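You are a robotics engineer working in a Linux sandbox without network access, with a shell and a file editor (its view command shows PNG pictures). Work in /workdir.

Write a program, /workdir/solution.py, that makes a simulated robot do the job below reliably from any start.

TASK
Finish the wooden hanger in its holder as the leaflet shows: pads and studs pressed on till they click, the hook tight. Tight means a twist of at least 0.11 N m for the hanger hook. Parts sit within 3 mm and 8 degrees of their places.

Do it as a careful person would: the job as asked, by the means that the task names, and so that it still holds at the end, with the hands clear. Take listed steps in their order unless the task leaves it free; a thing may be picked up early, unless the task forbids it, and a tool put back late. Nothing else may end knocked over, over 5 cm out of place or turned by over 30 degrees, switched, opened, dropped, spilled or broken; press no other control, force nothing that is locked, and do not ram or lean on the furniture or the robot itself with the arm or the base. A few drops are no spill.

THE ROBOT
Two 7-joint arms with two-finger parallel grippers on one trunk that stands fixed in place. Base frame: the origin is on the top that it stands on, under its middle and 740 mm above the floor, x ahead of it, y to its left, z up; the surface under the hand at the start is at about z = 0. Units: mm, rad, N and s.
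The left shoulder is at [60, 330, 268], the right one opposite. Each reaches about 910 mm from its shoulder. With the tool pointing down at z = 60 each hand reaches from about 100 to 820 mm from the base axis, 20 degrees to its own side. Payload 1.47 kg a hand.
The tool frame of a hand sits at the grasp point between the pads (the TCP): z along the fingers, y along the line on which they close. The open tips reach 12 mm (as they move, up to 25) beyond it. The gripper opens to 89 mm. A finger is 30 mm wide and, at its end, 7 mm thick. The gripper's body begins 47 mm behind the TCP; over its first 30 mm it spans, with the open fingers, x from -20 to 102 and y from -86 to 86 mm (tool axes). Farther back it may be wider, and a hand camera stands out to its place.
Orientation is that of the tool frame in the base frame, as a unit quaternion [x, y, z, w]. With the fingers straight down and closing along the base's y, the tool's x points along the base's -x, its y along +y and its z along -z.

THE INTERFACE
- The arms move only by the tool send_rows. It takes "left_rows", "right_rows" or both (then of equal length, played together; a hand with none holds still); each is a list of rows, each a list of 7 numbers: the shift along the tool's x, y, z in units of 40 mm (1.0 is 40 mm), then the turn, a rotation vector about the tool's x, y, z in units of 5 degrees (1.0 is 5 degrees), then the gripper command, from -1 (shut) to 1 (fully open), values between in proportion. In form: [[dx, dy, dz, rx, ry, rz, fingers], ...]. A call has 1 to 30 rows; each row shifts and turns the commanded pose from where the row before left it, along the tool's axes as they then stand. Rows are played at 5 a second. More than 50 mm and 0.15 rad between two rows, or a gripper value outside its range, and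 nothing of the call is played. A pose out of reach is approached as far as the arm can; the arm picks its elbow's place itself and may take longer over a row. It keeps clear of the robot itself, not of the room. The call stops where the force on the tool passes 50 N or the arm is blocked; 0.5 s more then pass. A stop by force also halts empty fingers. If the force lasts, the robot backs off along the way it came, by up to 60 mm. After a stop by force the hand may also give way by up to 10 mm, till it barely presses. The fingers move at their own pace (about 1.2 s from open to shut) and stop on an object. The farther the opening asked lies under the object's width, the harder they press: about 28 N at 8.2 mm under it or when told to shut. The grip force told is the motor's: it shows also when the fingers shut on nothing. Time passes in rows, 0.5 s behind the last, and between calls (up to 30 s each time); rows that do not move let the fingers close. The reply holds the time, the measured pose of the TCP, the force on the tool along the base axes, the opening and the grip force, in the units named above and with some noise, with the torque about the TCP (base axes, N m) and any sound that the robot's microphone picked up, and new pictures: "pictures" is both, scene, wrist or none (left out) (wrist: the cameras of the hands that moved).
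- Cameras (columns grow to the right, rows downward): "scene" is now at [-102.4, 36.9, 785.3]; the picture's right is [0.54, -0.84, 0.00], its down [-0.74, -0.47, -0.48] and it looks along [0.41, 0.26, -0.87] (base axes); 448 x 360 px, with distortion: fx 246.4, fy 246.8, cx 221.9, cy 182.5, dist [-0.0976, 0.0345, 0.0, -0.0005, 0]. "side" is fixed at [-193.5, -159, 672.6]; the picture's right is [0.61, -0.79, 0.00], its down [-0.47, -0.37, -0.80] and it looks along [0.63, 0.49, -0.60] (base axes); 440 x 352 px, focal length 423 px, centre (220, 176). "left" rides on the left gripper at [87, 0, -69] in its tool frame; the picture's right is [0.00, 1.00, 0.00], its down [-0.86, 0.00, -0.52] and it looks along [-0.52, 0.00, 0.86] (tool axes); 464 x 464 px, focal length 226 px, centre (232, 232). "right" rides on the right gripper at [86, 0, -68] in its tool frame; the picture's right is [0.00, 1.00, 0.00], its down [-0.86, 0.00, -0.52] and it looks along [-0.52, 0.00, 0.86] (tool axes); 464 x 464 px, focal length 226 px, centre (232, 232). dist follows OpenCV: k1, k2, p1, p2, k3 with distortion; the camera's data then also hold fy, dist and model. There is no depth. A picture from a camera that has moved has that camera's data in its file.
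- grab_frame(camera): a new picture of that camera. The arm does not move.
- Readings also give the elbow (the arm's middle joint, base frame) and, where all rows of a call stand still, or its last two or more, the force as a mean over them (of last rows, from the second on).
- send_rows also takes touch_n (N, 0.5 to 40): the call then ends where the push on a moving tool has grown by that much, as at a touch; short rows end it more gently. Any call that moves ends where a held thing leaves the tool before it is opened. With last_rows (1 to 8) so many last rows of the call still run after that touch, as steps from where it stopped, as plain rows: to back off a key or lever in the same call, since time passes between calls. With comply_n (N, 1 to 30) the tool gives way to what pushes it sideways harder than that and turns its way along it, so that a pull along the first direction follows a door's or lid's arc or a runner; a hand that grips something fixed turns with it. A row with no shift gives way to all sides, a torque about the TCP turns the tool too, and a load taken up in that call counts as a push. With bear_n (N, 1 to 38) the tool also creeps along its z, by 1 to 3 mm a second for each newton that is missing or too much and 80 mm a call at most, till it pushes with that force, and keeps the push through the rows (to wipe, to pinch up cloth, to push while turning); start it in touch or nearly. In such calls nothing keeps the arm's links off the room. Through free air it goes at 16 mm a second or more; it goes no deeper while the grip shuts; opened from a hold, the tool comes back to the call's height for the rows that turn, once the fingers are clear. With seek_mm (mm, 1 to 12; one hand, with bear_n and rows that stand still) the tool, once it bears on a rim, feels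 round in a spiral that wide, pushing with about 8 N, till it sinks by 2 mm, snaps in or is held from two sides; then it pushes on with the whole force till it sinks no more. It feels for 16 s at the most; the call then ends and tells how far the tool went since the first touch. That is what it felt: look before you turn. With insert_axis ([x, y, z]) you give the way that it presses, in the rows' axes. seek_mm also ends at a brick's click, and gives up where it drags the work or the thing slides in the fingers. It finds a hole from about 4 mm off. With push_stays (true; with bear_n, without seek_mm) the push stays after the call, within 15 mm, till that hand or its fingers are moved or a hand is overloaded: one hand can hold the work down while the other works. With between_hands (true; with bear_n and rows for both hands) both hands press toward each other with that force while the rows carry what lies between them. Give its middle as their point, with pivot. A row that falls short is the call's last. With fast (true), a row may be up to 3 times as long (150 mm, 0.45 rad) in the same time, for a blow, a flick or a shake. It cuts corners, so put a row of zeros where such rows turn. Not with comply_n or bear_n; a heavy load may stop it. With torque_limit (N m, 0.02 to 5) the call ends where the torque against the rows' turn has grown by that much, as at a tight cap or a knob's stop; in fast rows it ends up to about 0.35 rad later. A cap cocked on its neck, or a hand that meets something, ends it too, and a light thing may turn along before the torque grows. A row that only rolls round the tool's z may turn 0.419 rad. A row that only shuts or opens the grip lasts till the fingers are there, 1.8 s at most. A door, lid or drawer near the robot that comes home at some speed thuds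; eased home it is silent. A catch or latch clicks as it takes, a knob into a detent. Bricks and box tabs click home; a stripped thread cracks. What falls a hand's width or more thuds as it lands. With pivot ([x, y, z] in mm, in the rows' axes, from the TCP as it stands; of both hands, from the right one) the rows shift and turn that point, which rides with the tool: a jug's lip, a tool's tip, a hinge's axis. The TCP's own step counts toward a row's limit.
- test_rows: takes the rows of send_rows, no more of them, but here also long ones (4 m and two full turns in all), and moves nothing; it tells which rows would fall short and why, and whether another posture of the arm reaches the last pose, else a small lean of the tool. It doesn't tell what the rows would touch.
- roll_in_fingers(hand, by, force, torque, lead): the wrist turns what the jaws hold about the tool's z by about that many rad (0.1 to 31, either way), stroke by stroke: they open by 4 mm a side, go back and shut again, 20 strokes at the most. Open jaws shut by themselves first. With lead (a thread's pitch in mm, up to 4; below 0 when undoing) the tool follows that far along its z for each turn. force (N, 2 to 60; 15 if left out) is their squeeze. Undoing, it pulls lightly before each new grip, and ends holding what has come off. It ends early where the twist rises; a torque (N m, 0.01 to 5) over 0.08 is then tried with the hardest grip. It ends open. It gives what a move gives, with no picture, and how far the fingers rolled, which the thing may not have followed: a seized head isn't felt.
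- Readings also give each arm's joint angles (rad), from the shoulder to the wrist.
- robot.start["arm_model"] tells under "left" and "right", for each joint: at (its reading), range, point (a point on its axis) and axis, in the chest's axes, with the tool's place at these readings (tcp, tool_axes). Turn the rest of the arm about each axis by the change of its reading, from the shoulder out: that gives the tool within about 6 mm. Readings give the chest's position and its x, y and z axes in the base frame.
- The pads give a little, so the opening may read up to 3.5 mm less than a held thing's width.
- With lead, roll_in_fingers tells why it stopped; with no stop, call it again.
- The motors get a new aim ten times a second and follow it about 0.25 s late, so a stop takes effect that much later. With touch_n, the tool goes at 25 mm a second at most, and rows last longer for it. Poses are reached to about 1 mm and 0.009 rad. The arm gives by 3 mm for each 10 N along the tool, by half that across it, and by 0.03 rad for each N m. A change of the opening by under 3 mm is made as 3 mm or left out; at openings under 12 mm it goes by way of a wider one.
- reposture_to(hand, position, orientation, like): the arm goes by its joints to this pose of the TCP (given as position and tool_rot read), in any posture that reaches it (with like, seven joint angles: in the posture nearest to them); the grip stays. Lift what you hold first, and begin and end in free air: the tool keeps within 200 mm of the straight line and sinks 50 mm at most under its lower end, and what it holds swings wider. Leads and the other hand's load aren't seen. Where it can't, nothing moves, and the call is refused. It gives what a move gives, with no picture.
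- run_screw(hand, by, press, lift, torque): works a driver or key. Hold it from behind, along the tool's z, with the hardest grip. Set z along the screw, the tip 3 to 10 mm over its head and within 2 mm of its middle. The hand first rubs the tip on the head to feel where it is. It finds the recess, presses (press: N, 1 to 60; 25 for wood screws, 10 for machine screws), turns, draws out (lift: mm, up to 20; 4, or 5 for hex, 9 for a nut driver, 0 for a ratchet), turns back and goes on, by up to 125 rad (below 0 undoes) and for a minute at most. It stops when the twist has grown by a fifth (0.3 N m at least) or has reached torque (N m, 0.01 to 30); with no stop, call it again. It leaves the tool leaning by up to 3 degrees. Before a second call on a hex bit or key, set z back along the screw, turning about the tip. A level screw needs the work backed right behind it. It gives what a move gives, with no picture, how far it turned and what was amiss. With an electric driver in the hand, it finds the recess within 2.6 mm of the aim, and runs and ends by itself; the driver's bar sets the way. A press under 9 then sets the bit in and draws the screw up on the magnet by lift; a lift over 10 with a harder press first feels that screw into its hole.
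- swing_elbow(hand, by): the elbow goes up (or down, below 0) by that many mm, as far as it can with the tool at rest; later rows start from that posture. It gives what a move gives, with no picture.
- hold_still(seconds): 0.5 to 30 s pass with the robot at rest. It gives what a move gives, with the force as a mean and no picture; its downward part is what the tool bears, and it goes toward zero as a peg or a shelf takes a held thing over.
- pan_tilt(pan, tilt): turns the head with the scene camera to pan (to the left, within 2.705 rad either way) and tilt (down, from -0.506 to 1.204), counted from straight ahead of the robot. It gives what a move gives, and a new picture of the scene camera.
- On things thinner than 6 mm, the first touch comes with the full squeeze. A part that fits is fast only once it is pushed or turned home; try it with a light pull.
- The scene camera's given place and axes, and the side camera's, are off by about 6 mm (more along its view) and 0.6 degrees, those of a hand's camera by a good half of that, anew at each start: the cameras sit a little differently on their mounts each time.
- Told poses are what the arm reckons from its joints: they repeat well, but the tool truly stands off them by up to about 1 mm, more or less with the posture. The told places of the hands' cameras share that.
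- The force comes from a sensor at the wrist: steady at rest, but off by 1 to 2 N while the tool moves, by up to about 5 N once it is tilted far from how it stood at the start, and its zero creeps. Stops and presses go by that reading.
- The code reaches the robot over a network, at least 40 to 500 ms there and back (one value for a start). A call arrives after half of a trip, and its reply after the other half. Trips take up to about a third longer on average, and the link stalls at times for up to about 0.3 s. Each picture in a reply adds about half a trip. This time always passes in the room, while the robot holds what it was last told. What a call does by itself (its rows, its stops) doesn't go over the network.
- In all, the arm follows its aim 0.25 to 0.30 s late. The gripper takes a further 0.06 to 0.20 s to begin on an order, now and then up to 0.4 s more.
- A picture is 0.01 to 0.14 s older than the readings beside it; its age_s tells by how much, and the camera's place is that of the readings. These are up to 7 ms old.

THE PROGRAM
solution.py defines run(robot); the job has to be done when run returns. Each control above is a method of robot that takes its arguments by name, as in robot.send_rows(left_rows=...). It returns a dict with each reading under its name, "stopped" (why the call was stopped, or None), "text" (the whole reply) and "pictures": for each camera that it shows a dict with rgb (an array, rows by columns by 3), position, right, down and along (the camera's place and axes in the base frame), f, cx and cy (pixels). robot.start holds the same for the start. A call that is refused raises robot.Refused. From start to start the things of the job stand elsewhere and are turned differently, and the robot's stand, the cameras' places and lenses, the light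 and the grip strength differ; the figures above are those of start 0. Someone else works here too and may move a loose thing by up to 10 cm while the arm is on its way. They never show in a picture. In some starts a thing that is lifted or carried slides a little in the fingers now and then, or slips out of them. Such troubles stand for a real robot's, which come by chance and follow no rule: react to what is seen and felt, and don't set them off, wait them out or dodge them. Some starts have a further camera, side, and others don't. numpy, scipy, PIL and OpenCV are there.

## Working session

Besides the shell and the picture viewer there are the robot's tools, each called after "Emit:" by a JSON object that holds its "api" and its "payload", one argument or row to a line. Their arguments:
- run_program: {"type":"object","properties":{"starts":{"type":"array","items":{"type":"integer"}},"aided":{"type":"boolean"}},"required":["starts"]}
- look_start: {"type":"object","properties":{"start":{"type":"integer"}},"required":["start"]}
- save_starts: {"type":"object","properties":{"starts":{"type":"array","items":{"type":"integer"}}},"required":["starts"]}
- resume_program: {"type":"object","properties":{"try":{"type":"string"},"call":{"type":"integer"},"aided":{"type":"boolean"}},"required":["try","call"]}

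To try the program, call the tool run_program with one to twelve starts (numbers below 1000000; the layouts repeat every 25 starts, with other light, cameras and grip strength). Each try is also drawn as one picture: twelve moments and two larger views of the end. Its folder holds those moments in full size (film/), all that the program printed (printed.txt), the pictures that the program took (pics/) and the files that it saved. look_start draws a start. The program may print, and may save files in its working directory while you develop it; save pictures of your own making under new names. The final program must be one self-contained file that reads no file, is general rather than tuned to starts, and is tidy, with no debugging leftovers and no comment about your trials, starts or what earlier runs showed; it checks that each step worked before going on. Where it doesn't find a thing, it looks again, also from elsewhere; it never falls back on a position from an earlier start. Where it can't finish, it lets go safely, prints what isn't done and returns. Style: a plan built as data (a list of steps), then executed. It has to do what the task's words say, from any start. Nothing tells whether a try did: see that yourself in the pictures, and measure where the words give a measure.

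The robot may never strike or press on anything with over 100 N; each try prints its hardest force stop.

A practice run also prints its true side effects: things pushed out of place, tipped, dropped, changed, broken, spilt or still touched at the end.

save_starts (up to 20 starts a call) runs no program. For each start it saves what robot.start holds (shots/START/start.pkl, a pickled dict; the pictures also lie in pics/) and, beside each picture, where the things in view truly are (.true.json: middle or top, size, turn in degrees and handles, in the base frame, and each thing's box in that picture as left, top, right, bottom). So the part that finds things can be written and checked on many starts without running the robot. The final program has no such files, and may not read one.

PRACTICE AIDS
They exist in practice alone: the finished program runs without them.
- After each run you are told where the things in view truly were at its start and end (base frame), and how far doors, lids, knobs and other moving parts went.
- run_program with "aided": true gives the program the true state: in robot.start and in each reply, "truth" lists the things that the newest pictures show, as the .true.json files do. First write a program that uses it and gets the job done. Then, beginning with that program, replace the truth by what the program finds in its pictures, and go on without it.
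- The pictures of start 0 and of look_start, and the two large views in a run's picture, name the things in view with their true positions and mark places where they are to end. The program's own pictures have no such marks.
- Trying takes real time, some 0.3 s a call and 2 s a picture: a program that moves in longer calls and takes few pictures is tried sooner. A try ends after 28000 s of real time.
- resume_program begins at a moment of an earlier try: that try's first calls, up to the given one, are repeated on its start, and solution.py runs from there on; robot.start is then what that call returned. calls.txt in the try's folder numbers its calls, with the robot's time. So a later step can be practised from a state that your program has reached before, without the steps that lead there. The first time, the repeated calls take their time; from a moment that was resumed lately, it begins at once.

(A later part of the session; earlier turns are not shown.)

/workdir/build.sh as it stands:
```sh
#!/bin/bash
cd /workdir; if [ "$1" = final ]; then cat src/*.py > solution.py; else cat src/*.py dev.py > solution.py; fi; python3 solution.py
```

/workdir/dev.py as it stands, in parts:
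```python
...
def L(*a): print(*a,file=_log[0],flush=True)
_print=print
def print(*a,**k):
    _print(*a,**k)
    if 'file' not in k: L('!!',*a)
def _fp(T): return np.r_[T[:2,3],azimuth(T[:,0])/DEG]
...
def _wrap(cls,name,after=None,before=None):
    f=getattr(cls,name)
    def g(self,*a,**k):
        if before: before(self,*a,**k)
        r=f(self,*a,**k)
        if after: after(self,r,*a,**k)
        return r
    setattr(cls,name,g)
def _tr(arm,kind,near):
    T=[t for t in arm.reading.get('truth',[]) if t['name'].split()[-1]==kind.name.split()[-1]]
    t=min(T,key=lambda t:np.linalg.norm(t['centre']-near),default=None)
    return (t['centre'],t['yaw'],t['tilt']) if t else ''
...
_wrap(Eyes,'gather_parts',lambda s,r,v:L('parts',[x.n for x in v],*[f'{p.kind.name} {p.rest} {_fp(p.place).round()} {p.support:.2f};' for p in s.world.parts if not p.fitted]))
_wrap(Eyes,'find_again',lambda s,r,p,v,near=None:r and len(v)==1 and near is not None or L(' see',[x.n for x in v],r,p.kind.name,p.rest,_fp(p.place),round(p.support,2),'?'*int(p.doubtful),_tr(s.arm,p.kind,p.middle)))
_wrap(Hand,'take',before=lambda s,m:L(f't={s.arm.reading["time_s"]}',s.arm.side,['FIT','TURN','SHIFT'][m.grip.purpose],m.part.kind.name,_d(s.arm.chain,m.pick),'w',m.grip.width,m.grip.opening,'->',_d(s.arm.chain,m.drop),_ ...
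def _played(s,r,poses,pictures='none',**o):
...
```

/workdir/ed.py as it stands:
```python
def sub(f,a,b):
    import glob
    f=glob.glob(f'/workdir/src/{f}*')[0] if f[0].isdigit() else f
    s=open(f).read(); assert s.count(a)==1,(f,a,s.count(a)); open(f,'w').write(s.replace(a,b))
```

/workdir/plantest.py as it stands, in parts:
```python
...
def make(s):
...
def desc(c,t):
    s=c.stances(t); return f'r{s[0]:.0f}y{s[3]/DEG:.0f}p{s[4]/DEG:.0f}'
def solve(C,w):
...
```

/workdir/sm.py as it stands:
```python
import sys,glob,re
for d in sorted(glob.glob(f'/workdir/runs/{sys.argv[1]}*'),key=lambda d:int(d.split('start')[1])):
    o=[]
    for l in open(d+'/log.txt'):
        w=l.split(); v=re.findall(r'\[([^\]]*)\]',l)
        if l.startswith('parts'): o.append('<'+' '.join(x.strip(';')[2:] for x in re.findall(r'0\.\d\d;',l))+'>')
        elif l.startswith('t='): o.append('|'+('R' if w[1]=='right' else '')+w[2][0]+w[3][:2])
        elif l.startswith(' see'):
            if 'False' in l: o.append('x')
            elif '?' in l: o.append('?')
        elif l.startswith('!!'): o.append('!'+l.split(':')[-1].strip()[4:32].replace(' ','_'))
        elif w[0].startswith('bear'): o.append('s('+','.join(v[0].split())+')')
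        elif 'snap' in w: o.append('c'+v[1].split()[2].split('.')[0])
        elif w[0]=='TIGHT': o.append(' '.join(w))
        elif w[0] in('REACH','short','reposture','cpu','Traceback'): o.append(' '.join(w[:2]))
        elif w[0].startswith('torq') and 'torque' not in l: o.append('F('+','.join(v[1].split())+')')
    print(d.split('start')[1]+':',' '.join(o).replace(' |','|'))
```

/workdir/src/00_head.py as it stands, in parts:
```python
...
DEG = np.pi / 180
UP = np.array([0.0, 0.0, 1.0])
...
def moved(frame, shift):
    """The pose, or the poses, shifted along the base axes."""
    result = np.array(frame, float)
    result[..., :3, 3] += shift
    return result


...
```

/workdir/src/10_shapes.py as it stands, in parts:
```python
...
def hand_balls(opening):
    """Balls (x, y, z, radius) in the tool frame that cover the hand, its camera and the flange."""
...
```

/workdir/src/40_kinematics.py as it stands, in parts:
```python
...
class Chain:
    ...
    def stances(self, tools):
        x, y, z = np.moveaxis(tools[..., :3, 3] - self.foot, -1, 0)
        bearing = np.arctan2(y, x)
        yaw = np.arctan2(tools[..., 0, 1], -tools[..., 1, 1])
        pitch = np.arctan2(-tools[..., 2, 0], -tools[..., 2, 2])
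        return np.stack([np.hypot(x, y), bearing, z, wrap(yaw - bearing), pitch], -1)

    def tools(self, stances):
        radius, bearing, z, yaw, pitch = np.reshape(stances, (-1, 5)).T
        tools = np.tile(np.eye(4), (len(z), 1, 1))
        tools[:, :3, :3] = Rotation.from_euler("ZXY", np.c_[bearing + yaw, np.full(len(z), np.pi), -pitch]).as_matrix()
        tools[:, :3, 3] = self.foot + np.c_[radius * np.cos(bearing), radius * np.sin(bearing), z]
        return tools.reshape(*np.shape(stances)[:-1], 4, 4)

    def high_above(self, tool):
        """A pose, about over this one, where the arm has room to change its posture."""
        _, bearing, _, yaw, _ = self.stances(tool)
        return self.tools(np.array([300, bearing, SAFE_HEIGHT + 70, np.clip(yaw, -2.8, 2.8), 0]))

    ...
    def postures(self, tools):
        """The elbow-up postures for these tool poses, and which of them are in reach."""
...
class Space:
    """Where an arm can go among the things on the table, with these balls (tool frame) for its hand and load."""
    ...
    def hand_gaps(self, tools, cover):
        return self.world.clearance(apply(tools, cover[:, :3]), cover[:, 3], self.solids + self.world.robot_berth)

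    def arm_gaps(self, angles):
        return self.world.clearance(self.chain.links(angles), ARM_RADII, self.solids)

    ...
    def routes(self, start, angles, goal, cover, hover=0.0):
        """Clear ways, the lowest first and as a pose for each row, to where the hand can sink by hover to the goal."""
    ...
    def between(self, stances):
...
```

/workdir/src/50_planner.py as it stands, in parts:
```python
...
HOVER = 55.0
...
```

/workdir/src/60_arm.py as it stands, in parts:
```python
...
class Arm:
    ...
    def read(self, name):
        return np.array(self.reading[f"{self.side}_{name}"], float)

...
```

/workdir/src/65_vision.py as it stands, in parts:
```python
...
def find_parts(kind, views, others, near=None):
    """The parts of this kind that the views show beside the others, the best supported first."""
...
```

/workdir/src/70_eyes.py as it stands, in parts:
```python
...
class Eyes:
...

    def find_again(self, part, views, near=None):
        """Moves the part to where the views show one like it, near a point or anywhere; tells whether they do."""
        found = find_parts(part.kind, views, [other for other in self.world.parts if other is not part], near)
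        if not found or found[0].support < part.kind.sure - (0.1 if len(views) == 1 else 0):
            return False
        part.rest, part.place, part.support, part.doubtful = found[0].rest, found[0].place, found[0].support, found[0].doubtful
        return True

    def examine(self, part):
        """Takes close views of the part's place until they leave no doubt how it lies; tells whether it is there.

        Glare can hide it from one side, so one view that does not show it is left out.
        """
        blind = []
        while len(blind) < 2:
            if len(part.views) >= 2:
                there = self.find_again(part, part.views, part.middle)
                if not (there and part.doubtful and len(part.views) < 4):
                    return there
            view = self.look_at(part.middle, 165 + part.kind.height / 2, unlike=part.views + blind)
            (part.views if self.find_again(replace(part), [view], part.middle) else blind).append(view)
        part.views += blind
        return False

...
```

Emit:
{"api": "run_program", "payload": {
  "starts": [6,9,10,11,12,13,14,15],
  "aided": true
}}

```text
start 6: the program ran to its end; ended at 959 s after 557 calls; force stops 0; side effects: none; picture: runs/020_start6/film.png
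truly, at the start (base frame, mm): size ring middle [357.0, 301.0, 8.0], turned 165.0 degrees; shoulder pad middle [307.0, 686.0, 15.0], turned -161.0 degrees; strap stud middle [151.0, 605.0, 8.0], turned 130.0 degrees; shoulder pad middle [381.0, 245.0, 15.0], turned 112.0 degrees; strap stud middle [211.0, 641.0, 8.0], turned 96.0 degrees; hanger hook middle [363.0, 537.0, 7.0], turned -178.0 degrees; small blue t-shirt middle [417.0, -29.0, 24.0], its own corners (two of the hem, then the upper outer ends) [[401.0, -6.0, 2.0], [360.0, 39.0, 3.0], [381.0, 48.0, 4.0], [472.0, -75.0, 1.0]], the middle of its top edge [427.0, 91.0, 2.0], 26% lying open
truly, at the end (base frame, mm): size ring middle [357.0, 301.0, 8.0], turned 165.0 degrees; shoulder pad middle [307.0, 686.0, 15.0], turned -161.0 degrees; strap stud middle [151.0, 605.0, 8.0], turned 130.0 degrees; shoulder pad middle [381.0, 245.0, 15.0], turned 112.0 degrees; strap stud middle [211.0, 641.0, 8.0], turned 96.0 degrees; hanger hook middle [363.0, 537.0, 7.0], turned -178.0 degrees; folded orange t-shirt middle [381.0, -370.0, 30.0], turned -90.0 degrees; folded white t-shirt middle [388.0, -376.0, 10.0], turned -93.0 degrees; cedar block middle [172.0, -579.0, 9.0], turned -99.0 degrees; wool soap middle [62.0, -576.0, 10.0], turned -85.0 degrees
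press on the left stud: the stud is not where it was
press on the left stud: the stud is not where it was
press on the left stud: the stud is not where it was
press on the left stud: the stud is not where it was
press on the left stud: the stud is not where it was
press on the left stud: the stud is not where it was
press on the left stud: the stud is not where it was
press on the left stud: the stud is not where it was
press on the left stud: the stud is not where it was
press on the left stud: the stud is not where it was
press on the left stud: the stud is not where it was
press on the left stud: the stud is not where it was
press on the left stud: the stud is not where it was
press on the left stud: the stud is not where it was
press on the left stud: the stud is not where it was
press on the left stud: the stud is not where it was
Stopped: could not press on the left stud
Not done: press on the left stud; press on the right stud; press on the left pad; press on the right pad; slip the size ring over the post; screw the hook tight

start 9: the program ran to its end; ended at 1030 s after 566 calls; force stops 0; side effects: none; picture: runs/020_start9/film.png
truly, at the start (base frame, mm): size ring middle [252.0, 451.0, 8.0], turned 138.0 degrees; shoulder pad middle [227.0, 328.0, 15.0], turned 7.0 degrees; strap stud middle [201.0, 398.0, 8.0], turned -20.0 degrees; shoulder pad middle [149.0, 295.0, 15.0], turned -86.0 degrees; strap stud middle [236.0, 177.0, 8.0], turned -74.0 degrees; hanger hook middle [163.0, 548.0, 7.0], turned -129.0 degrees; folded orange t-shirt middle [384.0, -463.0, 30.0], turned -85.0 degrees; folded white t-shirt middle [391.0, -469.0, 10.0], turned -88.0 degrees; small blue t-shirt middle [391.0, -120.0, 24.0], its own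 corners (two of the hem, then the upper outer ends) [[373.0, -99.0, 2.0], [328.0, -57.0, 3.0], [349.0, -47.0, 4.0], [450.0, -161.0, 1.0]], the middle of its top edge [391.0, 0.0, 2.0], 26% lying open
truly, at the end (base frame, mm): size ring middle [252.0, 451.0, 8.0], turned 138.0 degrees; shoulder pad middle [227.0, 328.0, 15.0], turned 7.0 degrees; strap stud middle [201.0, 398.0, 8.0], turned -20.0 degrees; shoulder pad middle [149.0, 295.0, 15.0], turned -86.0 degrees; strap stud middle [236.0, 177.0, 8.0], turned -74.0 degrees; hanger hook middle [163.0, 548.0, 7.0], turned -129.0 degrees; folded orange t-shirt middle [384.0, -463.0, 30.0], turned -85.0 degrees; folded white t-shirt middle [391.0, -469.0, 10.0], turned -88.0 degrees; cedar block middle [193.0, -689.0, 9.0], turned -95.0 degrees; small blue t-shirt middle [391.0, -120.0, 24.0], its own corners (two of the hem, then the upper outer ends) [[373.0, -99.0, 2.0], [328.0, -57.0, 3.0], [349.0, -47.0, 4.0], [450.0, -161.0, 1.0]], the middle of its top edge [391.0, 0.0, 2.0], 26% lying open
press on the left stud: the stud is not where it was
press on the left stud: the stud is not where it was
press on the left stud: the stud is not where it was
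press on the left stud: the stud is not where it was
press on the left stud: the stud is not where it was
press on the left stud: the stud is not where it was
press on the left stud: the stud is not where it was
press on the left stud: the stud is not where it was
press on the left stud: the stud is not where it was
press on the left stud: the stud is not where it was
press on the left stud: the stud is not where it was
press on the left stud: the stud is not where it was
press on the left stud: the stud is not where it was
press on the left stud: the stud is not where it was
press on the left stud: the stud is not where it was
press on the left stud: the stud is not where it was
Stopped: could not press on the left stud
Not done: press on the left stud; press on the right stud; press on the left pad; press on the right pad; slip the size ring over the post; screw the hook tight

start 10: the program ran to its end; ended at 1072 s after 594 calls; force stops 0; side effects: none; picture: runs/020_start10/film.png
truly, at the start (base frame, mm): size ring middle [35.0, 553.0, 8.0], turned -137.0 degrees; shoulder pad middle [5.0, 470.0, 15.0], turned -92.0 degrees; strap stud middle [219.0, 350.0, 8.0], turned 42.0 degrees; shoulder pad middle [150.0, 399.0, 15.0], turned -57.0 degrees; strap stud middle [219.0, 202.0, 8.0], turned -154.0 degrees; hanger hook middle [100.0, 625.0, 2.0], turned 1.0 degrees; small blue t-shirt middle [388.0, -74.0, 24.0], its own corners (two of the hem, then the upper outer ends) [[365.0, -57.0, 2.0], [314.0, -25.0, 3.0], [331.0, -11.0, 4.0], [453.0, -103.0, 1.0]], the middle of its top edge [364.0, 43.0, 2.0], 26% lying open; small wooden hanger middle [245.0, 435.0, 75.0], turned -76.0 degrees
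truly, at the end (base frame, mm): size ring middle [35.0, 553.0, 8.0], turned -137.0 degrees; shoulder pad middle [5.0, 470.0, 15.0], turned -92.0 degrees; strap stud middle [219.0, 350.0, 8.0], turned 42.0 degrees; shoulder pad middle [150.0, 399.0, 15.0], turned -57.0 degrees; strap stud middle [219.0, 202.0, 8.0], turned -154.0 degrees; hanger hook middle [100.0, 625.0, 2.0], turned 1.0 degrees; folded orange t-shirt middle [447.0, -412.0, 30.0], turned -74.0 degrees; folded white t-shirt middle [455.0, -417.0, 10.0], turned -77.0 degrees; cedar block middle [303.0, -670.0, 9.0], turned -84.0 degrees; small wooden hanger middle [245.0, 435.0, 75.0], turned -76.0 degrees; wool soap middle [197.0, -698.0, 10.0], turned -70.0 degrees
press on the left stud: the stud is not where it was
press on the left stud: the stud is not where it was
press on the left stud: the stud is not where it was
press on the left stud: the stud is not where it was
press on the left stud: the stud is not where it was
press on the left stud: the stud is not where it was
press on the left stud: the stud is not where it was
press on the left stud: the stud is not where it was
press on the left stud: the stud is not where it was
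press on the left stud: the stud is not where it was
press on the left stud: the stud is not where it was
press on the left stud: the stud is not where it was
press on the left stud: the stud is not where it was
press on the left stud: the stud is not where it was
press on the left stud: the stud is not where it was
press on the left stud: the stud is not where it was
Stopped: could not press on the left stud
Not done: press on the left stud; press on the right stud; press on the left pad; press on the right pad; slip the size ring over the post; screw the hook tight

start 11: the program ran to its end; ended at 1025 s after 581 calls; force stops 0; side effects: none; picture: runs/020_start11/film.png
truly, at the start (base frame, mm): size ring middle [392.0, 345.0, 8.0], turned 76.0 degrees; shoulder pad middle [439.0, 27.0, 15.0], turned -16.0 degrees; strap stud middle [367.0, 83.0, 8.0], turned 69.0 degrees; shoulder pad middle [175.0, 122.0, 15.0], turned 129.0 degrees; strap stud middle [284.0, 154.0, 8.0], turned 89.0 degrees; hanger hook middle [318.0, 346.0, 7.0], turned -146.0 degrees; hanger leaflet middle [634.0, 92.0, 133.0], turned -105.0 degrees; small wooden hanger middle [460.0, 233.0, 75.0], turned -101.0 degrees
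truly, at the end (base frame, mm): size ring middle [392.0, 345.0, 8.0], turned 76.0 degrees; shoulder pad middle [439.0, 27.0, 15.0], turned -16.0 degrees; strap stud middle [367.0, 83.0, 8.0], turned 69.0 degrees; shoulder pad middle [175.0, 122.0, 15.0], turned 129.0 degrees; strap stud middle [284.0, 154.0, 8.0], turned 89.0 degrees; hanger hook middle [318.0, 346.0, 7.0], turned -146.0 degrees; small blue t-shirt middle [371.0, -288.0, 24.0], its own corners (two of the hem, then the upper outer ends) [[358.0, -264.0, 2.0], [325.0, -212.0, 3.0], [347.0, -207.0, 4.0], [417.0, -343.0, 1.0]], the middle of its top edge [400.0, -172.0, 2.0], 26% lying open; folded orange t-shirt middle [279.0, -619.0, 30.0], turned -100.0 degrees; folded white t-shirt middle [285.0, -627.0, 10.0], turned -102.0 degrees
press on the left stud: the stud is not where it was
press on the left stud: the stud is not where it was
press on the left stud: the stud is not where it was
press on the left stud: the stud is not where it was
press on the left stud: the stud is not where it was
press on the left stud: the stud is not where it was
press on the left stud: the stud is not where it was
press on the left stud: the stud is not where it was
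press on the left stud: the stud is not where it was
press on the left stud: the stud is not where it was
press on the left stud: the stud is not where it was
press on the left stud: the stud is not where it was
press on the left stud: the stud is not where it was
press on the left stud: the stud is not where it was
press on the left stud: the stud is not where it was
press on the left stud: the stud is not where it was
Stopped: could not press on the left stud
Not done: press on the left stud; press on the right stud; press on the left pad; press on the right pad; slip the size ring over the post; screw the hook tight

start 12: the program ran to its end; ended at 1207 s after 568 calls; force stops 0; side effects: none; picture: runs/020_start12/film.png
truly, at the start (base frame, mm): size ring middle [284.0, 339.0, 8.0], turned -1.0 degrees; shoulder pad middle [256.0, 273.0, 15.0], turned 74.0 degrees; strap stud middle [243.0, 144.0, 8.0], turned -118.0 degrees; shoulder pad middle [283.0, 434.0, 15.0], turned -36.0 degrees; strap stud middle [197.0, 393.0, 8.0], turned 42.0 degrees; hanger hook middle [155.0, 209.0, 7.0], turned 132.0 degrees; hanger leaflet middle [543.0, 140.0, 133.0], turned -96.0 degrees; small wooden hanger middle [365.0, 281.0, 75.0], turned -98.0 degrees; small blue t-shirt middle [300.0, -244.0, 24.0], its own corners (two of the hem, then the upper outer ends) [[286.0, -220.0, 2.0], [251.0, -170.0, 3.0], [273.0, -164.0, 4.0], [349.0, -296.0, 1.0]], the middle of its top edge [324.0, -127.0, 2.0], 26% lying open
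truly, at the end (base frame, mm): size ring middle [284.0, 339.0, 8.0], turned -1.0 degrees; shoulder pad middle [256.0, 273.0, 15.0], turned 74.0 degrees; strap stud middle [243.0, 144.0, 8.0], turned -118.0 degrees; shoulder pad middle [283.0, 434.0, 15.0], turned -36.0 degrees; strap stud middle [197.0, 393.0, 8.0], turned 42.0 degrees; hanger hook middle [155.0, 209.0, 7.0], turned 132.0 degrees; folded orange t-shirt middle [224.0, -579.0, 30.0], turned -97.0 degrees; small blue t-shirt middle [300.0, -244.0, 24.0], its own corners (two of the hem, then the upper outer ends) [[286.0, -220.0, 2.0], [251.0, -170.0, 3.0], [273.0, -164.0, 4.0], [349.0, -296.0, 1.0]], the middle of its top edge [324.0, -127.0, 2.0], 26% lying open; folded white t-shirt middle [230.0, -586.0, 10.0], turned -100.0 degrees
press on the left stud: the stud is not where it was
press on the left stud: the stud is not where it was
press on the left stud: the stud is not where it was
press on the left stud: the stud is not where it was
press on the left stud: the stud is not where it was
press on the left stud: the stud is not where it was
press on the left stud: the stud is not where it was
press on the left stud: the stud is not where it was
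press on the left stud: the stud is not where it was
press on the left stud: the stud is not where it was
press on the left stud: the stud is not where it was
press on the left stud: the stud is not where it was
press on the left stud: the stud is not where it was
press on the left stud: the stud is not where it was
press on the left stud: the stud is not where it was
press on the left stud: the stud is not where it was
Stopped: could not press on the left stud
Not done: press on the left stud; press on the right stud; press on the left pad; press on the right pad; slip the size ring over the post; screw the hook tight

start 13: the program ran to its end; ended at 1006 s after 549 calls; force stops 0; side effects: none; picture: runs/020_start13/film.png
truly, at the start (base frame, mm): size ring middle [441.0, 97.0, 8.0], turned 15.0 degrees; shoulder pad middle [186.0, 502.0, 15.0], turned -121.0 degrees; strap stud middle [348.0, 324.0, 8.0], turned -71.0 degrees; shoulder pad middle [259.0, 279.0, 15.0], turned 175.0 degrees; strap stud middle [188.0, 355.0, 8.0], turned -62.0 degrees; hanger hook middle [296.0, 413.0, 7.0], turned 19.0 degrees; small blue t-shirt middle [408.0, -196.0, 24.0], its own corners (two of the hem, then the upper outer ends) [[392.0, -174.0, 2.0], [352.0, -127.0, 3.0], [373.0, -119.0, 4.0], [461.0, -244.0, 1.0]], the middle of its top edge [421.0, -77.0, 2.0], 26% lying open; hanger leaflet middle [614.0, 298.0, 133.0], turned -95.0 degrees; small wooden hanger middle [423.0, 332.0, 75.0], turned -93.0 degrees
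truly, at the end (base frame, mm): size ring middle [441.0, 97.0, 8.0], turned 15.0 degrees; shoulder pad middle [186.0, 502.0, 15.0], turned -121.0 degrees; strap stud middle [348.0, 324.0, 8.0], turned -71.0 degrees; shoulder pad middle [259.0, 279.0, 15.0], turned 175.0 degrees; strap stud middle [188.0, 355.0, 8.0], turned -62.0 degrees; hanger hook middle [296.0, 413.0, 7.0], turned 19.0 degrees; folded orange t-shirt middle [364.0, -537.0, 30.0], turned -92.0 degrees; folded white t-shirt middle [371.0, -543.0, 10.0], turned -94.0 degrees; small blue t-shirt middle [408.0, -196.0, 24.0], its own corners (two of the hem, then the upper outer ends) [[392.0, -174.0, 2.0], [352.0, -127.0, 3.0], [373.0, -119.0, 4.0], [461.0, -244.0, 1.0]], the middle of its top edge [421.0, -77.0, 2.0], 26% lying open
press on the left stud: the stud is not where it was
press on the left stud: the stud is not where it was
press on the left stud: the stud is not where it was
press on the left stud: the stud is not where it was
press on the left stud: the stud is not where it was
press on the left stud: the stud is not where it was
press on the left stud: the stud is not where it was
press on the left stud: the stud is not where it was
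press on the left stud: the stud is not where it was
press on the left stud: the stud is not where it was
press on the left stud: the stud is not where it was
press on the left stud: the stud is not where it was
press on the left stud: the stud is not where it was
press on the left stud: the stud is not where it was
press on the left stud: the stud is not where it was
press on the left stud: the stud is not where it was
Stopped: could not press on the left stud
Not done: press on the left stud; press on the right stud; press on the left pad; press on the right pad; slip the size ring over the post; screw the hook tight

start 14: the program ran to its end; ended at 1187 s after 566 calls; force stops 0; side effects: none; picture: runs/020_start14/film.png
truly, at the start (base frame, mm): size ring middle [382.0, 369.0, 8.0], turned -175.0 degrees; shoulder pad middle [349.0, 287.0, 15.0], turned 178.0 degrees; strap stud middle [207.0, 443.0, 8.0], turned -92.0 degrees; shoulder pad middle [281.0, 329.0, 15.0], turned 170.0 degrees; strap stud middle [411.0, 450.0, 8.0], turned 152.0 degrees; hanger hook middle [356.0, 452.0, 7.0], turned 155.0 degrees; small wooden hanger middle [454.0, 389.0, 75.0], turned -100.0 degrees; hanger leaflet middle [633.0, 312.0, 133.0], turned -99.0 degrees; small blue t-shirt middle [374.0, -134.0, 24.0], its own corners (two of the hem, then the upper outer ends) [[360.0, -109.0, 2.0], [327.0, -58.0, 3.0], [349.0, -53.0, 4.0], [421.0, -187.0, 1.0]], the middle of its top edge [401.0, -17.0, 2.0], 26% lying open
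truly, at the end (base frame, mm): size ring middle [382.0, 369.0, 8.0], turned -175.0 degrees; shoulder pad middle [349.0, 287.0, 15.0], turned 178.0 degrees; strap stud middle [207.0, 443.0, 8.0], turned -92.0 degrees; shoulder pad middle [281.0, 329.0, 15.0], turned 170.0 degrees; strap stud middle [411.0, 450.0, 8.0], turned 152.0 degrees; hanger hook middle [356.0, 452.0, 7.0], turned 155.0 degrees; folded orange t-shirt middle [288.0, -466.0, 30.0], turned -99.0 degrees; folded white t-shirt middle [294.0, -474.0, 10.0], turned -101.0 degrees; small blue t-shirt middle [374.0, -134.0, 24.0], its own corners (two of the hem, then the upper outer ends) [[360.0, -109.0, 2.0], [327.0, -58.0, 3.0], [349.0, -53.0, 4.0], [421.0, -187.0, 1.0]], the middle of its top edge [401.0, -17.0, 2.0], 26% lying open
press on the left stud: the stud is not where it was
press on the left stud: the stud is not where it was
press on the left stud: the stud is not where it was
press on the left stud: the stud is not where it was
press on the left stud: the stud is not where it was
press on the left stud: the stud is not where it was
press on the left stud: the stud is not where it was
press on the left stud: the stud is not where it was
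press on the left stud: the stud is not where it was
press on the left stud: the stud is not where it was
press on the left stud: the stud is not where it was
press on the left stud: the stud is not where it was
press on the left stud: the stud is not where it was
press on the left stud: the stud is not where it was
press on the left stud: the stud is not where it was
press on the left stud: the stud is not where it was
Stopped: could not press on the left stud
Not done: press on the left stud; press on the right stud; press on the left pad; press on the right pad; slip the size ring over the post; screw the hook tight

start 15: the program ran to its end; ended at 1124 s after 560 calls; force stops 0; side effects: none; picture: runs/020_start15/film.png
truly, at the start (base frame, mm): size ring middle [144.0, 481.0, 8.0], turned 131.0 degrees; shoulder pad middle [251.0, 233.0, 15.0], turned -144.0 degrees; strap stud middle [406.0, 486.0, 8.0], turned -56.0 degrees; shoulder pad middle [259.0, 387.0, 15.0], turned -61.0 degrees; strap stud middle [201.0, 298.0, 8.0], turned 63.0 degrees; hanger hook middle [165.0, 162.0, 7.0], turned -122.0 degrees; small blue t-shirt middle [417.0, -172.0, 24.0], its own corners (two of the hem, then the upper outer ends) [[397.0, -153.0, 2.0], [350.0, -113.0, 3.0], [370.0, -102.0, 4.0], [477.0, -211.0, 1.0]], the middle of its top edge [410.0, -53.0, 2.0], 26% lying open
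truly, at the end (base frame, mm): size ring middle [144.0, 481.0, 8.0], turned 131.0 degrees; shoulder pad middle [251.0, 233.0, 15.0], turned -144.0 degrees; strap stud middle [406.0, 486.0, 8.0], turned -56.0 degrees; shoulder pad middle [259.0, 387.0, 15.0], turned -61.0 degrees; strap stud middle [201.0, 298.0, 8.0], turned 63.0 degrees; hanger hook middle [165.0, 162.0, 7.0], turned -122.0 degrees; folded orange t-shirt middle [428.0, -515.0, 30.0], turned -82.0 degrees; folded white t-shirt middle [436.0, -521.0, 10.0], turned -85.0 degrees; small blue t-shirt middle [417.0, -172.0, 24.0], its own corners (two of the hem, then the upper outer ends) [[397.0, -153.0, 2.0], [350.0, -113.0, 3.0], [370.0, -102.0, 4.0], [477.0, -211.0, 1.0]], the middle of its top edge [410.0, -53.0, 2.0], 26% lying open
press on the left stud: the stud is not where it was
press on the left stud: the stud is not where it was
press on the left stud: the stud is not where it was
press on the left stud: the stud is not where it was
press on the left stud: the stud is not where it was
press on the left stud: the stud is not where it was
press on the left stud: the stud is not where it was
press on the left stud: the stud is not where it was
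press on the left stud: the stud is not where it was
press on the left stud: the stud is not where it was
press on the left stud: the stud is not where it was
press on the left stud: the stud is not where it was
press on the left stud: the stud is not where it was
press on the left stud: the stud is not where it was
press on the left stud: the stud is not where it was
press on the left stud: the stud is not where it was
Stopped: could not press on the left stud
Not done: press on the left stud; press on the right stud; press on the left pad; press on the right pad; slip the size ring over the post; screw the hook tight
```

```bash
cd /workdir && cat > e.py <<'E'
from ed import sub
s=open('src/70_eyes.py').read()
s=s[:s.index('    def find_again')]+'''    def sighting(self, part, views, near=None):
        """A part like this one that the views show beside the other parts, near a point or anywhere; or None."""
        found = find_parts(part.kind, views, [other for other in self.world.parts if other is not part], near)
        return found[0] if found and found[0].support > part.kind.sure - (0.1 if len(views) == 1 else 0) else None

    def find_again(self, part, views, near=None):
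        """Moves the part to its sighting; tells whether there is one."""
        seen = self.sighting(part, views, near)
        if seen:
            part.rest, part.place, part.support, part.doubtful = seen.rest, seen.place, seen.support, seen.doubtful
        return seen is not None

'''+s[s.index('    def examine'):]
s=s.replace("self.find_again(replace(part), [view], part.middle)","self.sighting(part, [view], part.middle)")
open('src/70_eyes.py','w').write(s)
sub('dev.py',"r and len(v)==1 and near is not None or L(","L(")
sub('dev.py',"""    _print(*a,**k)
    if 'file' not in k: L('!!',*a)""","""    if 'file' in k: _print(*a,**k)
    else: L('!!',*a)""")
sub('dev.py',"_wrap(Hand,'take'","_wrap(Eyes,'sighting',lambda s,r,p,v,near=None:r or len(v)>1 or near is None or L(' see',[v[0].n],'False blind',_tr(s.arm,p.kind,p.middle)))\n_wrap(Hand,'take'")
E
python3 e.py; ./build.sh; python3 plantest.py 11 12 13 14 15; grep -h '^parts' runs/020_start1[1-5]/log.txt | awk 'NR%9==1' | cut -c1-330 | head -5
```

```text
11 T T T 3
12 stud>275,55 T stud>275,55 T pad>240,125 T 4
13 stud>345,475 T stud>310,195 T pad>310,230 pad>275,510 T 5
14 stud(r365y-48p-52w16e0.1)>275,510 T T T 3
15 stud>415,125 T stud>275,160 T pad>415,125 ring>310,125 hook>240,125 T 6
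parts [0, 1, 2, 3, 4, 5, 6, 7, 8, 9, 10] pad upright [439.  28. 164.] 0.95; pad upright [174. 122. 130.] 0.93; size ring upright [391. 346.   3.] 0.87; stud lying [283. 155.  90.] 0.93; stud lying [366.  83.  67.] 0.92; hook lying right [317. 347. -57.] 0.76;
parts [24, 25, 26, 27, 28, 29, 30] pad upright [256. 274.  74.] 0.93; pad upright [283. 435. 143.] 0.93; size ring upright [283. 340.   1.] 0.86; stud lying [ 242.  144. -115.] 0.91; stud lying [196. 394.  42.] 0.89; hook lying right [ 155.  209. -138.] 0.73;
parts [42, 43, 44, 45, 46, 47, 48] pad upright [259. 280.  -5.] 0.94; pad upright [186. 502.  59.] 0.94; size ring upright [442.  97.   1.] 0.87; stud lying [187. 356. -63.] 0.92; stud lying [348. 325. -70.] 0.92; hook lying right [296. 414. 108.] 0.81;
parts [61, 62, 63, 64, 65, 66, 67] pad upright [282. 329. 170.] 0.94; pad upright [349. 287.  -2.] 0.94; size ring upright [383. 369.   1.] 0.86; stud lying [207. 443. -91.] 0.91; stud lying [412. 450. 153.] 0.89; hook lying right [ 356.  452. -116.] 0.82;
parts [80, 81, 82, 83, 84, 85, 86] pad upright [252. 233.  36.] 0.95; pad upright [260. 387. 119.] 0.94; size ring upright [144. 480.  -0.] 0.85; stud lying [201. 298.  62.] 0.94; stud lying [407. 486. -58.] 0.91; hook lying right [165. 162. -31.] 0.77;
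```

Emit:
{"api": "run_program", "payload": {
  "starts": [10],
  "aided": true
}}

```text
start 10: the program ran to its end; ended at 661 s after 329 calls; force stops 0; side effects: none; picture: runs/021_start10/film.png
truly, at the start (base frame, mm): size ring middle [35.0, 553.0, 8.0], turned -137.0 degrees; shoulder pad middle [5.0, 470.0, 15.0], turned -92.0 degrees; strap stud middle [219.0, 350.0, 8.0], turned 42.0 degrees; shoulder pad middle [150.0, 399.0, 15.0], turned -57.0 degrees; strap stud middle [219.0, 202.0, 8.0], turned -154.0 degrees; hanger hook middle [100.0, 625.0, 2.0], turned 1.0 degrees; small blue t-shirt middle [388.0, -74.0, 24.0], its own corners (two of the hem, then the upper outer ends) [[365.0, -57.0, 2.0], [314.0, -25.0, 3.0], [331.0, -11.0, 4.0], [453.0, -103.0, 1.0]], the middle of its top edge [364.0, 43.0, 2.0], 26% lying open; small wooden hanger middle [245.0, 435.0, 75.0], turned -76.0 degrees
truly, at the end (base frame, mm): size ring middle [35.0, 553.0, 8.0], turned -137.0 degrees; shoulder pad middle [5.0, 470.0, 15.0], turned -92.0 degrees; strap stud middle [219.0, 350.0, 8.0], turned 42.0 degrees; shoulder pad middle [150.0, 399.0, 15.0], turned -57.0 degrees; strap stud middle [228.0, 500.0, 91.0], turned 15.0 degrees; hanger hook middle [100.0, 625.0, 2.0], turned 1.0 degrees; folded orange t-shirt middle [447.0, -412.0, 30.0], turned -74.0 degrees; folded white t-shirt middle [455.0, -417.0, 10.0], turned -77.0 degrees; cedar block middle [303.0, -670.0, 9.0], turned -84.0 degrees; small wooden hanger middle [245.0, 435.0, 75.0], turned -76.0 degrees; wool soap middle [197.0, -698.0, 10.0], turned -70.0 degrees
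```

```bash
cd /workdir && python3 sm.py 021
```

```text
10: <94 94 84 91 90 72>|RSst reposture right !lear_way_for_the_arm ?|Sst|Tst|Fst c19 !d_no_stud_that_the_fingers_c|RSst reposture right !lear_way_for_the_arm ? !d_no_stud_that_the_fingers_c|RSst reposture right !lear_way_for_the_arm ? !d_no_stud_that_the_fingers_c|RSst reposture right !lear_way_for_the_arm !d_no_stud_that_the_fingers_c|RSst reposture right !lear_way_for_the_arm !d_no_stud_that_the_fingers_c|RSst reposture right !lear_way_for_the_arm !d_no_stud_that_the_fingers_c|RSst reposture right !lear_way_for_the_arm !d_no_stud_that_the_fingers_c|RSst reposture right !lear_way_for_the_arm !d_no_stud_that_the_fingers_c|RSst reposture right !lear_way_for_the_arm !d_not_press_on_the_right_stu !s_on_the_right_stud;_press_o cpu 104
```

```bash
cd /workdir && head -24 runs/021_start10/log.txt | cut -c1-200 | uniq | tail -n +3
```

```text
 see [11, 12] True stud lying [217.7 350.4 124.4] 0.88  ([219.0, 350.0, 8.0], 42.0, 88)
t=7.9 right SHIFT stud r694b78z26y-63p-0 w 28 46 -> r610b67z26y-72p0 [310. 230. 105.]
  reposture right True r300b78z400y-63p-0
!! press on the left stud: no clear way for the arm
 see [13, 14] True stud lying [217.9 349.5 127.6] 0.87 ? ([219.0, 350.0, 8.0], 42.0, 88)
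 see [13, 14, 15] True stud lying [217.6 350.1 125.8] 0.87  ([219.0, 350.0, 8.0], 42.0, 88)
 see [16, 17] True stud lying [ 218.9  202.3 -154.5] 0.91  ([219.0, 202.0, 8.0], -154.0, 89)
t=184.2 left SHIFT stud r203b-39z30y65p23 w 16 34 -> r272b-49z30y49p23 [240. 125. 180.]
 see [16, 17, 18] True stud lying [ 218.8  202.  -154.5] 0.89  ([219.0, 202.0, 8.0], -154.0, 89)
 see [19, 20] True stud lying [ 240.2  127.6 -178. ] 0.91  ([241.0, 127.0, 8.0], 99.0, 87)
t=222.8 left TURN stud r283b-45z27y-133p-60 w 16 38 -> r268b-42z32y-108p29 [ 275.  160. -150.]
 see [19, 20, 21] True stud lying [ 240.5  127.5 -178.6] 0.91  ([241.0, 127.0, 8.0], 99.0, 87)
 see [22, 23] True stud upright [274.4 160.7  -7.2] 0.91  ([275.0, 160.0, 13.0], -172.0, 0)
t=263.8 left FIT stud r273b-38z30y-44p-0 w 16 36 -> r239b45z108y59p-0 [227.8 500.  179.5]
 see [22, 23, 24] True stud upright [274.4 160.8  -1.4] 0.93  ([275.0, 160.0, 13.0], -172.0, 0)
  held 25 [227.7 500.2 162.1] 15.6 ([228.0, 501.0, 145.0], 15.0, 0)
    touc2.5 [-0.   0.1  0.5] F [ 0.2 -0.6  0.7] o 15.6  
    top 1.1
    touc34.7 [227.3 500.1 126.7] F [-0.5 -3.2 19.4] o 0.0 snap 
 see [15, 26] True stud lying [217.9 350.  123.4] 0.84  ([219.0, 350.0, 8.0], 42.0, 88)
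!! press on the right stud: found no stud that the fingers can get at
 see [26, 27] True stud lying [218.2 349.5 126.3] 0.88  ([219.0, 350.0, 8.0], 42.0, 88)
```

```bash
cd /workdir && cat > t.py <<'E'
from plantest import *
C,w=make(10); c=C[1]; sp=Space(c,w); g=c.tools(np.array([694,78*DEG,26,-63*DEG,0])); h=c.high_above(g); cov=hand_balls(46)
def followed(self,tools,angles):
    track=[angles[None]]
    for k,tool in enumerate(tools):
        angles,miss=self.chain.solve(tool[None],track[-1],4,self.chain.high[6])
        if miss[0]>2 or abs(angles[0,5])<0.15: print('miss',k,len(tools),miss,angles,desc(c,tool),tool[2,3]); return False
        track.append(angles)
    print('gaps',self.arm_gaps(np.vstack(track)).min()); return True
Space.followed=followed
print(len(list(sp.routes(h,c.postures(h[None])[0][0],g,cov,HOVER))))
T=sp.between([c.stances(h),c.stances(moved(g,HOVER*UP))]); print(sp.hand_gaps(T,cov))
E
python3 t.py
```

```text
miss 17 30 [7.25] [[ 1.36  1.07 -0.    0.19  0.    1.87  1.1 ]] r672y-63p-0 296.1111111111111
miss 17 30 [7.25] [[ 1.36  1.07 -0.    0.19  0.    1.87  1.1 ]] r672y-63p-0 296.1111111111111
miss 17 30 [7.25] [[ 1.36  1.07 -0.    0.19  0.    1.87  1.1 ]] r672y-63p-0 296.1111111111111
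miss 25 38 [2.89] [[ 1.36  0.99 -0.    0.36  0.    1.78  1.1 ]] r671y-63p-0 290.0
miss 14 33 [2.83] [[ 1.36  0.85 -0.    0.34  0.    1.94  1.1 ]] r624y-63p-0 375.29411764705884
miss 15 34 [6.73] [[ 1.36  0.93 -0.    0.21  0.    2.    1.1 ]] r628y-63p-0 375.0
miss 14 33 [2.83] [[ 1.36  0.85 -0.    0.34  0.    1.94  1.1 ]] r624y-63p-0 375.29411764705884
miss 21 39 [19.56] [[ 1.36  0.69 -0.    0.69  0.    1.75  1.1 ]] r648y-63p-0 370.0
0
[10.   10.   10.   10.   10.   10.   10.   10.   10.   10.   10.   10.   10.   10.   10.   10.   10.    8.07  6.19  1.56 -1.68 -0.74  2.74]
```

```bash
cd /workdir && cat > e.py <<'E'
from ed import sub
sub('40','''            for middle in ([], [(eased[0] + eased[1]) / 2], eased, drawn_in):
''','''            swerving = [np.add(ends, (0, swerve, 0, 0, 0)) for swerve in (-0.15, 0.15)]
            for middle in ([], [(eased[0] + eased[1]) / 2], eased, drawn_in, *swerving):
''')
E
python3 e.py; python3 t.py | grep -v miss; ./build.sh
```

```text
gaps 10.0
gaps 10.0
gaps 10.0
3
[10.   10.   10.   10.   10.   10.   10.   10.   10.   10.   10.   10.   10.   10.   10.   10.   10.    8.07  6.19  1.56 -1.68 -0.74  2.74]
```

Emit:
{"api": "run_program", "payload": {
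  "starts": [10,9],
  "aided": true
}}

```text
start 10: the program ran to its end; ended at 1058 s after 599 calls; force stops 7, the hardest at 82 N; side effects: none; picture: runs/022_start10/film.png
truly, at the start (base frame, mm): size ring middle [35.0, 553.0, 8.0], turned -137.0 degrees; shoulder pad middle [5.0, 470.0, 15.0], turned -92.0 degrees; strap stud middle [219.0, 350.0, 8.0], turned 42.0 degrees; shoulder pad middle [150.0, 399.0, 15.0], turned -57.0 degrees; strap stud middle [219.0, 202.0, 8.0], turned -154.0 degrees; hanger hook middle [100.0, 625.0, 2.0], turned 1.0 degrees; small blue t-shirt middle [388.0, -74.0, 24.0], its own corners (two of the hem, then the upper outer ends) [[365.0, -57.0, 2.0], [314.0, -25.0, 3.0], [331.0, -11.0, 4.0], [453.0, -103.0, 1.0]], the middle of its top edge [364.0, 43.0, 2.0], 26% lying open; small wooden hanger middle [245.0, 435.0, 75.0], turned -76.0 degrees
truly, at the end (base frame, mm): size ring middle [245.0, 435.0, 118.0], turned 71.0 degrees; shoulder pad middle [214.0, 555.0, 53.0], turned -76.0 degrees; strap stud middle [228.0, 500.0, 91.0], turned 154.0 degrees; shoulder pad middle [275.0, 315.0, 53.0], turned -75.0 degrees; strap stud middle [261.0, 370.0, 91.0], turned 159.0 degrees; hanger hook middle [100.0, 625.0, 2.0], turned 1.0 degrees; folded orange t-shirt middle [447.0, -412.0, 30.0], turned -74.0 degrees; folded white t-shirt middle [455.0, -417.0, 10.0], turned -77.0 degrees; cedar block middle [303.0, -670.0, 9.0], turned -84.0 degrees; small wooden hanger middle [245.0, 435.0, 75.0], turned -76.0 degrees; wool soap middle [197.0, -698.0, 10.0], turned -70.0 degrees

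start 9: the program ran to its end; ended at 989 s after 528 calls; force stops 0; side effects: none; picture: runs/022_start9/film.png
truly, at the start (base frame, mm): size ring middle [252.0, 451.0, 8.0], turned 138.0 degrees; shoulder pad middle [227.0, 328.0, 15.0], turned 7.0 degrees; strap stud middle [201.0, 398.0, 8.0], turned -20.0 degrees; shoulder pad middle [149.0, 295.0, 15.0], turned -86.0 degrees; strap stud middle [236.0, 177.0, 8.0], turned -74.0 degrees; hanger hook middle [163.0, 548.0, 7.0], turned -129.0 degrees; folded orange t-shirt middle [384.0, -463.0, 30.0], turned -85.0 degrees; folded white t-shirt middle [391.0, -469.0, 10.0], turned -88.0 degrees; small blue t-shirt middle [391.0, -120.0, 24.0], its own corners (two of the hem, then the upper outer ends) [[373.0, -99.0, 2.0], [328.0, -57.0, 3.0], [349.0, -47.0, 4.0], [450.0, -161.0, 1.0]], the middle of its top edge [391.0, 0.0, 2.0], 26% lying open
truly, at the end (base frame, mm): size ring middle [350.0, 407.0, 118.0], turned 178.0 degrees; shoulder pad middle [343.0, 531.0, 53.0], turned 92.0 degrees; strap stud middle [346.0, 474.0, 91.0], turned 84.0 degrees; shoulder pad middle [356.0, 283.0, 53.0], turned 93.0 degrees; strap stud middle [353.0, 340.0, 91.0], turned 24.0 degrees; hanger hook middle [350.0, 407.0, 167.0], turned -87.0 degrees; folded orange t-shirt middle [384.0, -463.0, 30.0], turned -85.0 degrees; folded white t-shirt middle [391.0, -469.0, 10.0], turned -88.0 degrees; cedar block middle [193.0, -689.0, 9.0], turned -95.0 degrees; small blue t-shirt middle [391.0, -120.0, 24.0], its own corners (two of the hem, then the upper outer ends) [[373.0, -99.0, 2.0], [328.0, -57.0, 3.0], [349.0, -47.0, 4.0], [450.0, -161.0, 1.0]], the middle of its top edge [391.0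, 0.0, 2.0], 26% lying open
```

```bash
cd /workdir && python3 sm.py 022
```

```text
9: reposture right <95 93 84 90 89 84>|Sst|Tst|Fst c31|Sst|Tst reposture left x x x x x ? x|Fst s(0.2,0.2,0.9) c18|Spa|Fpa s(3.1,0.9,1.5) c24|Spa|Fpa s(-2.4,-0.3,1.2) c16|Fsi|Tho|Fho s(0.4,4.3,3.6) TIGHT True 0.29 -1.0 !he_hanger_is_finished. cpu 98
10: <95 94 84 91 91 73>|RSst reposture right|Tst|Fst c18|Sst !fingers_closed_to_0.0_mm_on_ x x|Sst reposture left|Tst|Fst c24|Spa|Fpa s(0.2,-1.6,8.2) s(2.2,-1.2,0.9) c31|Spa short left short left short left short left short left short left short left short left reposture left short left short left short left short left reposture left|Fpa s(-1.5,-0.7,0.9) c24|Fsi x x x x x x !hook_is_not_where_it_was <75> x x x x x x !hook_is_not_where_it_was <67> x x !arm_did_not_get_there_(None) !arm_did_not_get_there_(None) !force_on_the_tool_passed_its !arm_did_not_get_there_(None) !force_on_the_tool_passed_its !arm_did_not_get_there_(None) !arm_did_not_get_there_(None) !force_on_the_tool_passed_its !arm_did_not_get_there_(None) !arm_did_not_get_there_(None) !force_on_the_tool_passed_its !arm_did_not_get_there_(None) !force_on_the_tool_passed_its !arm_did_not_get_there_(None) !d_not_screw_the_hook_tight !arm_did_not_get_there_(None) !w_the_hook_tight cpu 126
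```

```bash
cd /workdir && grep -A70 'FIT size' runs/022_start10/log.txt | cut -c1-170 | tail -n +6 | head -42; grep -B3 -A4 'closed to' runs/022_start10/log.txt | cut -c1-150; grep -A14 -m2 'SHIFT pad' runs/022_start10/log.txt | grep 'short\|SHIFT\|repos' | cut -c1-190 | sed -n '1,4p;11,20p'
```

```text
    top 0.1
    top 0.1
 see [54] False blind ([100.0, 625.0, 2.0], 1.0, 90)
 see [55] False blind ([100.0, 625.0, 2.0], 1.0, 90)
 see [55] True hook lying right [-214.7  438.5   30.2] 0.47  ([100.0, 625.0, 2.0], 1.0, 90)
 see [56] False blind ([100.0, 625.0, 2.0], 1.0, 90)
 see [57] False blind ([100.0, 625.0, 2.0], 1.0, 90)
 see [57] True hook lying right [183.  330.3 -39.4] 0.49  ([100.0, 625.0, 2.0], 1.0, 90)
 see [58] False blind ([100.0, 625.0, 2.0], 1.0, 90)
 see [59] False blind ([100.0, 625.0, 2.0], 1.0, 90)
!! screw the hook tight: the hook is not where it was
parts [60, 61, 62, 63, 64, 65, 66] hook lying right [ 99. 625.  92.] 0.75;
    [ 76.4 666.4 126. ] F [ 1.  -1.   1.4] o 88.8   the force on th
 see [68] False blind ([100.0, 625.0, 2.0], 1.0, 90)
 see [69] False blind ([100.0, 625.0, 2.0], 1.0, 90)
 see [69] True hook lying right [-214.3  387.    78.2] 0.47  ([100.0, 625.0, 2.0], 1.0, 90)
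 see [70] False blind ([100.0, 625.0, 2.0], 1.0, 90)
 see [71] False blind ([100.0, 625.0, 2.0], 1.0, 90)
 see [71] False hook lying right [-214.3  387.    78.2] 0.47  ([100.0, 625.0, 2.0], 1.0, 90)
 see [72] False hook lying right [-214.3  387.    78.2] 0.47  ([100.0, 625.0, 2.0], 1.0, 90)
!! screw the hook tight: the hook is not where it was
parts [73, 74, 75, 76, 77, 78, 79] hook lying right [100. 625.  91.] 0.67;
    [ 66.9 657.8 126.5] F [ 0.7 -0.4  1.5] o 88.8   the force on th
 see [81] False blind ([100.0, 625.0, 2.0], 1.0, 90)
 see [82] False blind ([100.0, 625.0, 2.0], 1.0, 90)
 see [82] True hook lying left [-85.9 573.   48.8] 0.48  ([100.0, 625.0, 2.0], 1.0, 90)
!! screw the hook tight: the arm did not get there (None)
!! screw the hook tight: the arm did not get there (None)
    [-67.7 625.2 132.6] F [ 4.3 -2.   3. ] o 88.8   the force on th
!! screw the hook tight: the arm did not get there (stopped in row 3 (left hand): the force on the tool passed its limit at 80 N (the readings are from after the stop); t
!! screw the hook tight: the arm did not get there (None)
    [-68.9 620.9 129. ] F [-0.3 -1.4 -2.3] o 88.8   the force on th
!! screw the hook tight: the arm did not get there (stopped in row 3 (left hand): the force on the tool passed its limit at 82 N (the readings are from after the stop); t
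!! screw the hook tight: the arm did not get there (None)
!! screw the hook tight: the arm did not get there (None)
    [-66.2 625.9 130.2] F [ 1.1 -1.4  0.5] o 88.8   the force on th
!! screw the hook tight: the arm did not get there (stopped in row 3 (left hand): the force on the tool passed its limit at 65 N (the readings are from after the stop); t
!! screw the hook tight: the arm did not get there (None)
!! screw the hook tight: the arm did not get there (None)
    [-65.7 625.6 130.2] F [ 1.4 -2.6 -0.3] o 88.8   the force on th
!! screw the hook tight: the arm did not get there (stopped in row 3 (left hand): the force on the tool passed its limit at 68 N (the readings are from after the stop); t
!! screw the hook tight: the arm did not get there (None)
 see [20, 21] True stud lying [ 218.4  200.7 -157.7] 0.79  ([219.0, 202.0, 8.0], -154.0, 89)
t=319.9 left SHIFT stud r204b-40z30y62p23 w 16 34 -> r272b-49z30y49p23 [240. 125. 180.]
 see [20, 21, 22] True stud lying [ 218.3  200.9 -155.7] 0.82  ([219.0, 202.0, 8.0], -154.0, 89)
!! press on the right stud: the fingers closed to 0.0 mm on the stud
 see [23] False blind ([160.0, 203.0, 8.0], 114.0, 87)
 see [24] False blind ([160.0, 203.0, 8.0], 114.0, 87)
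 see [24] True stud lying [ 157.   203.9 -160.3] 0.82  ([160.0, 203.0, 8.0], 114.0, 87)
 see [25, 26] True stud lying [ 159.8  203.2 -157. ] 0.91  ([160.0, 203.0, 8.0], 114.0, 87)
t=523.1 left SHIFT pad r151b112z33y-24p30 w 36 54 -> r275b139z33y-19p30 [-145.  510.  120.]
t=634.0 left SHIFT pad r120b47z30y-116p-58 w 44 52 -> r305b-29z30y62p-58 [ 345.  195. -135.]
  short left r120b47z85y-116p-58 of 17 16: the arm would meet the robot's body; short by 8.0 mm and 0.0 rad; another posture of t goal r120b47z30y-116p-58
  short left r120b47z85y-116p-58 of 18 17: the arm would meet the robot's body; short by 8.0 mm and 0.0 rad; another posture of t goal r120b47z30y-116p-58
  reposture left True r300b47z400y-116p-0
  short left r120b47z30y-116p-58 of 18 18: the arm would meet the robot's body; short by 45.0 mm and 0.0 rad; another posture of  goal r120b47z30y-116p-58
  short left r120b47z30y-116p-58 of 19 19: the arm would meet the robot's body; short by 51.0 mm and 0.0 rad; another posture of  goal r120b47z30y-116p-58
  short left r120b38z85y-116p-58 of 22 19: the arm would meet the robot's body; short by 6.0 mm and 0.017 rad; another posture of goal r120b47z30y-116p-58
  short left r120b47z85y-116p-58 of 22 21: the arm would meet the robot's body; short by 8.0 mm and 0.07 rad; another posture of  goal r120b47z30y-116p-58
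```

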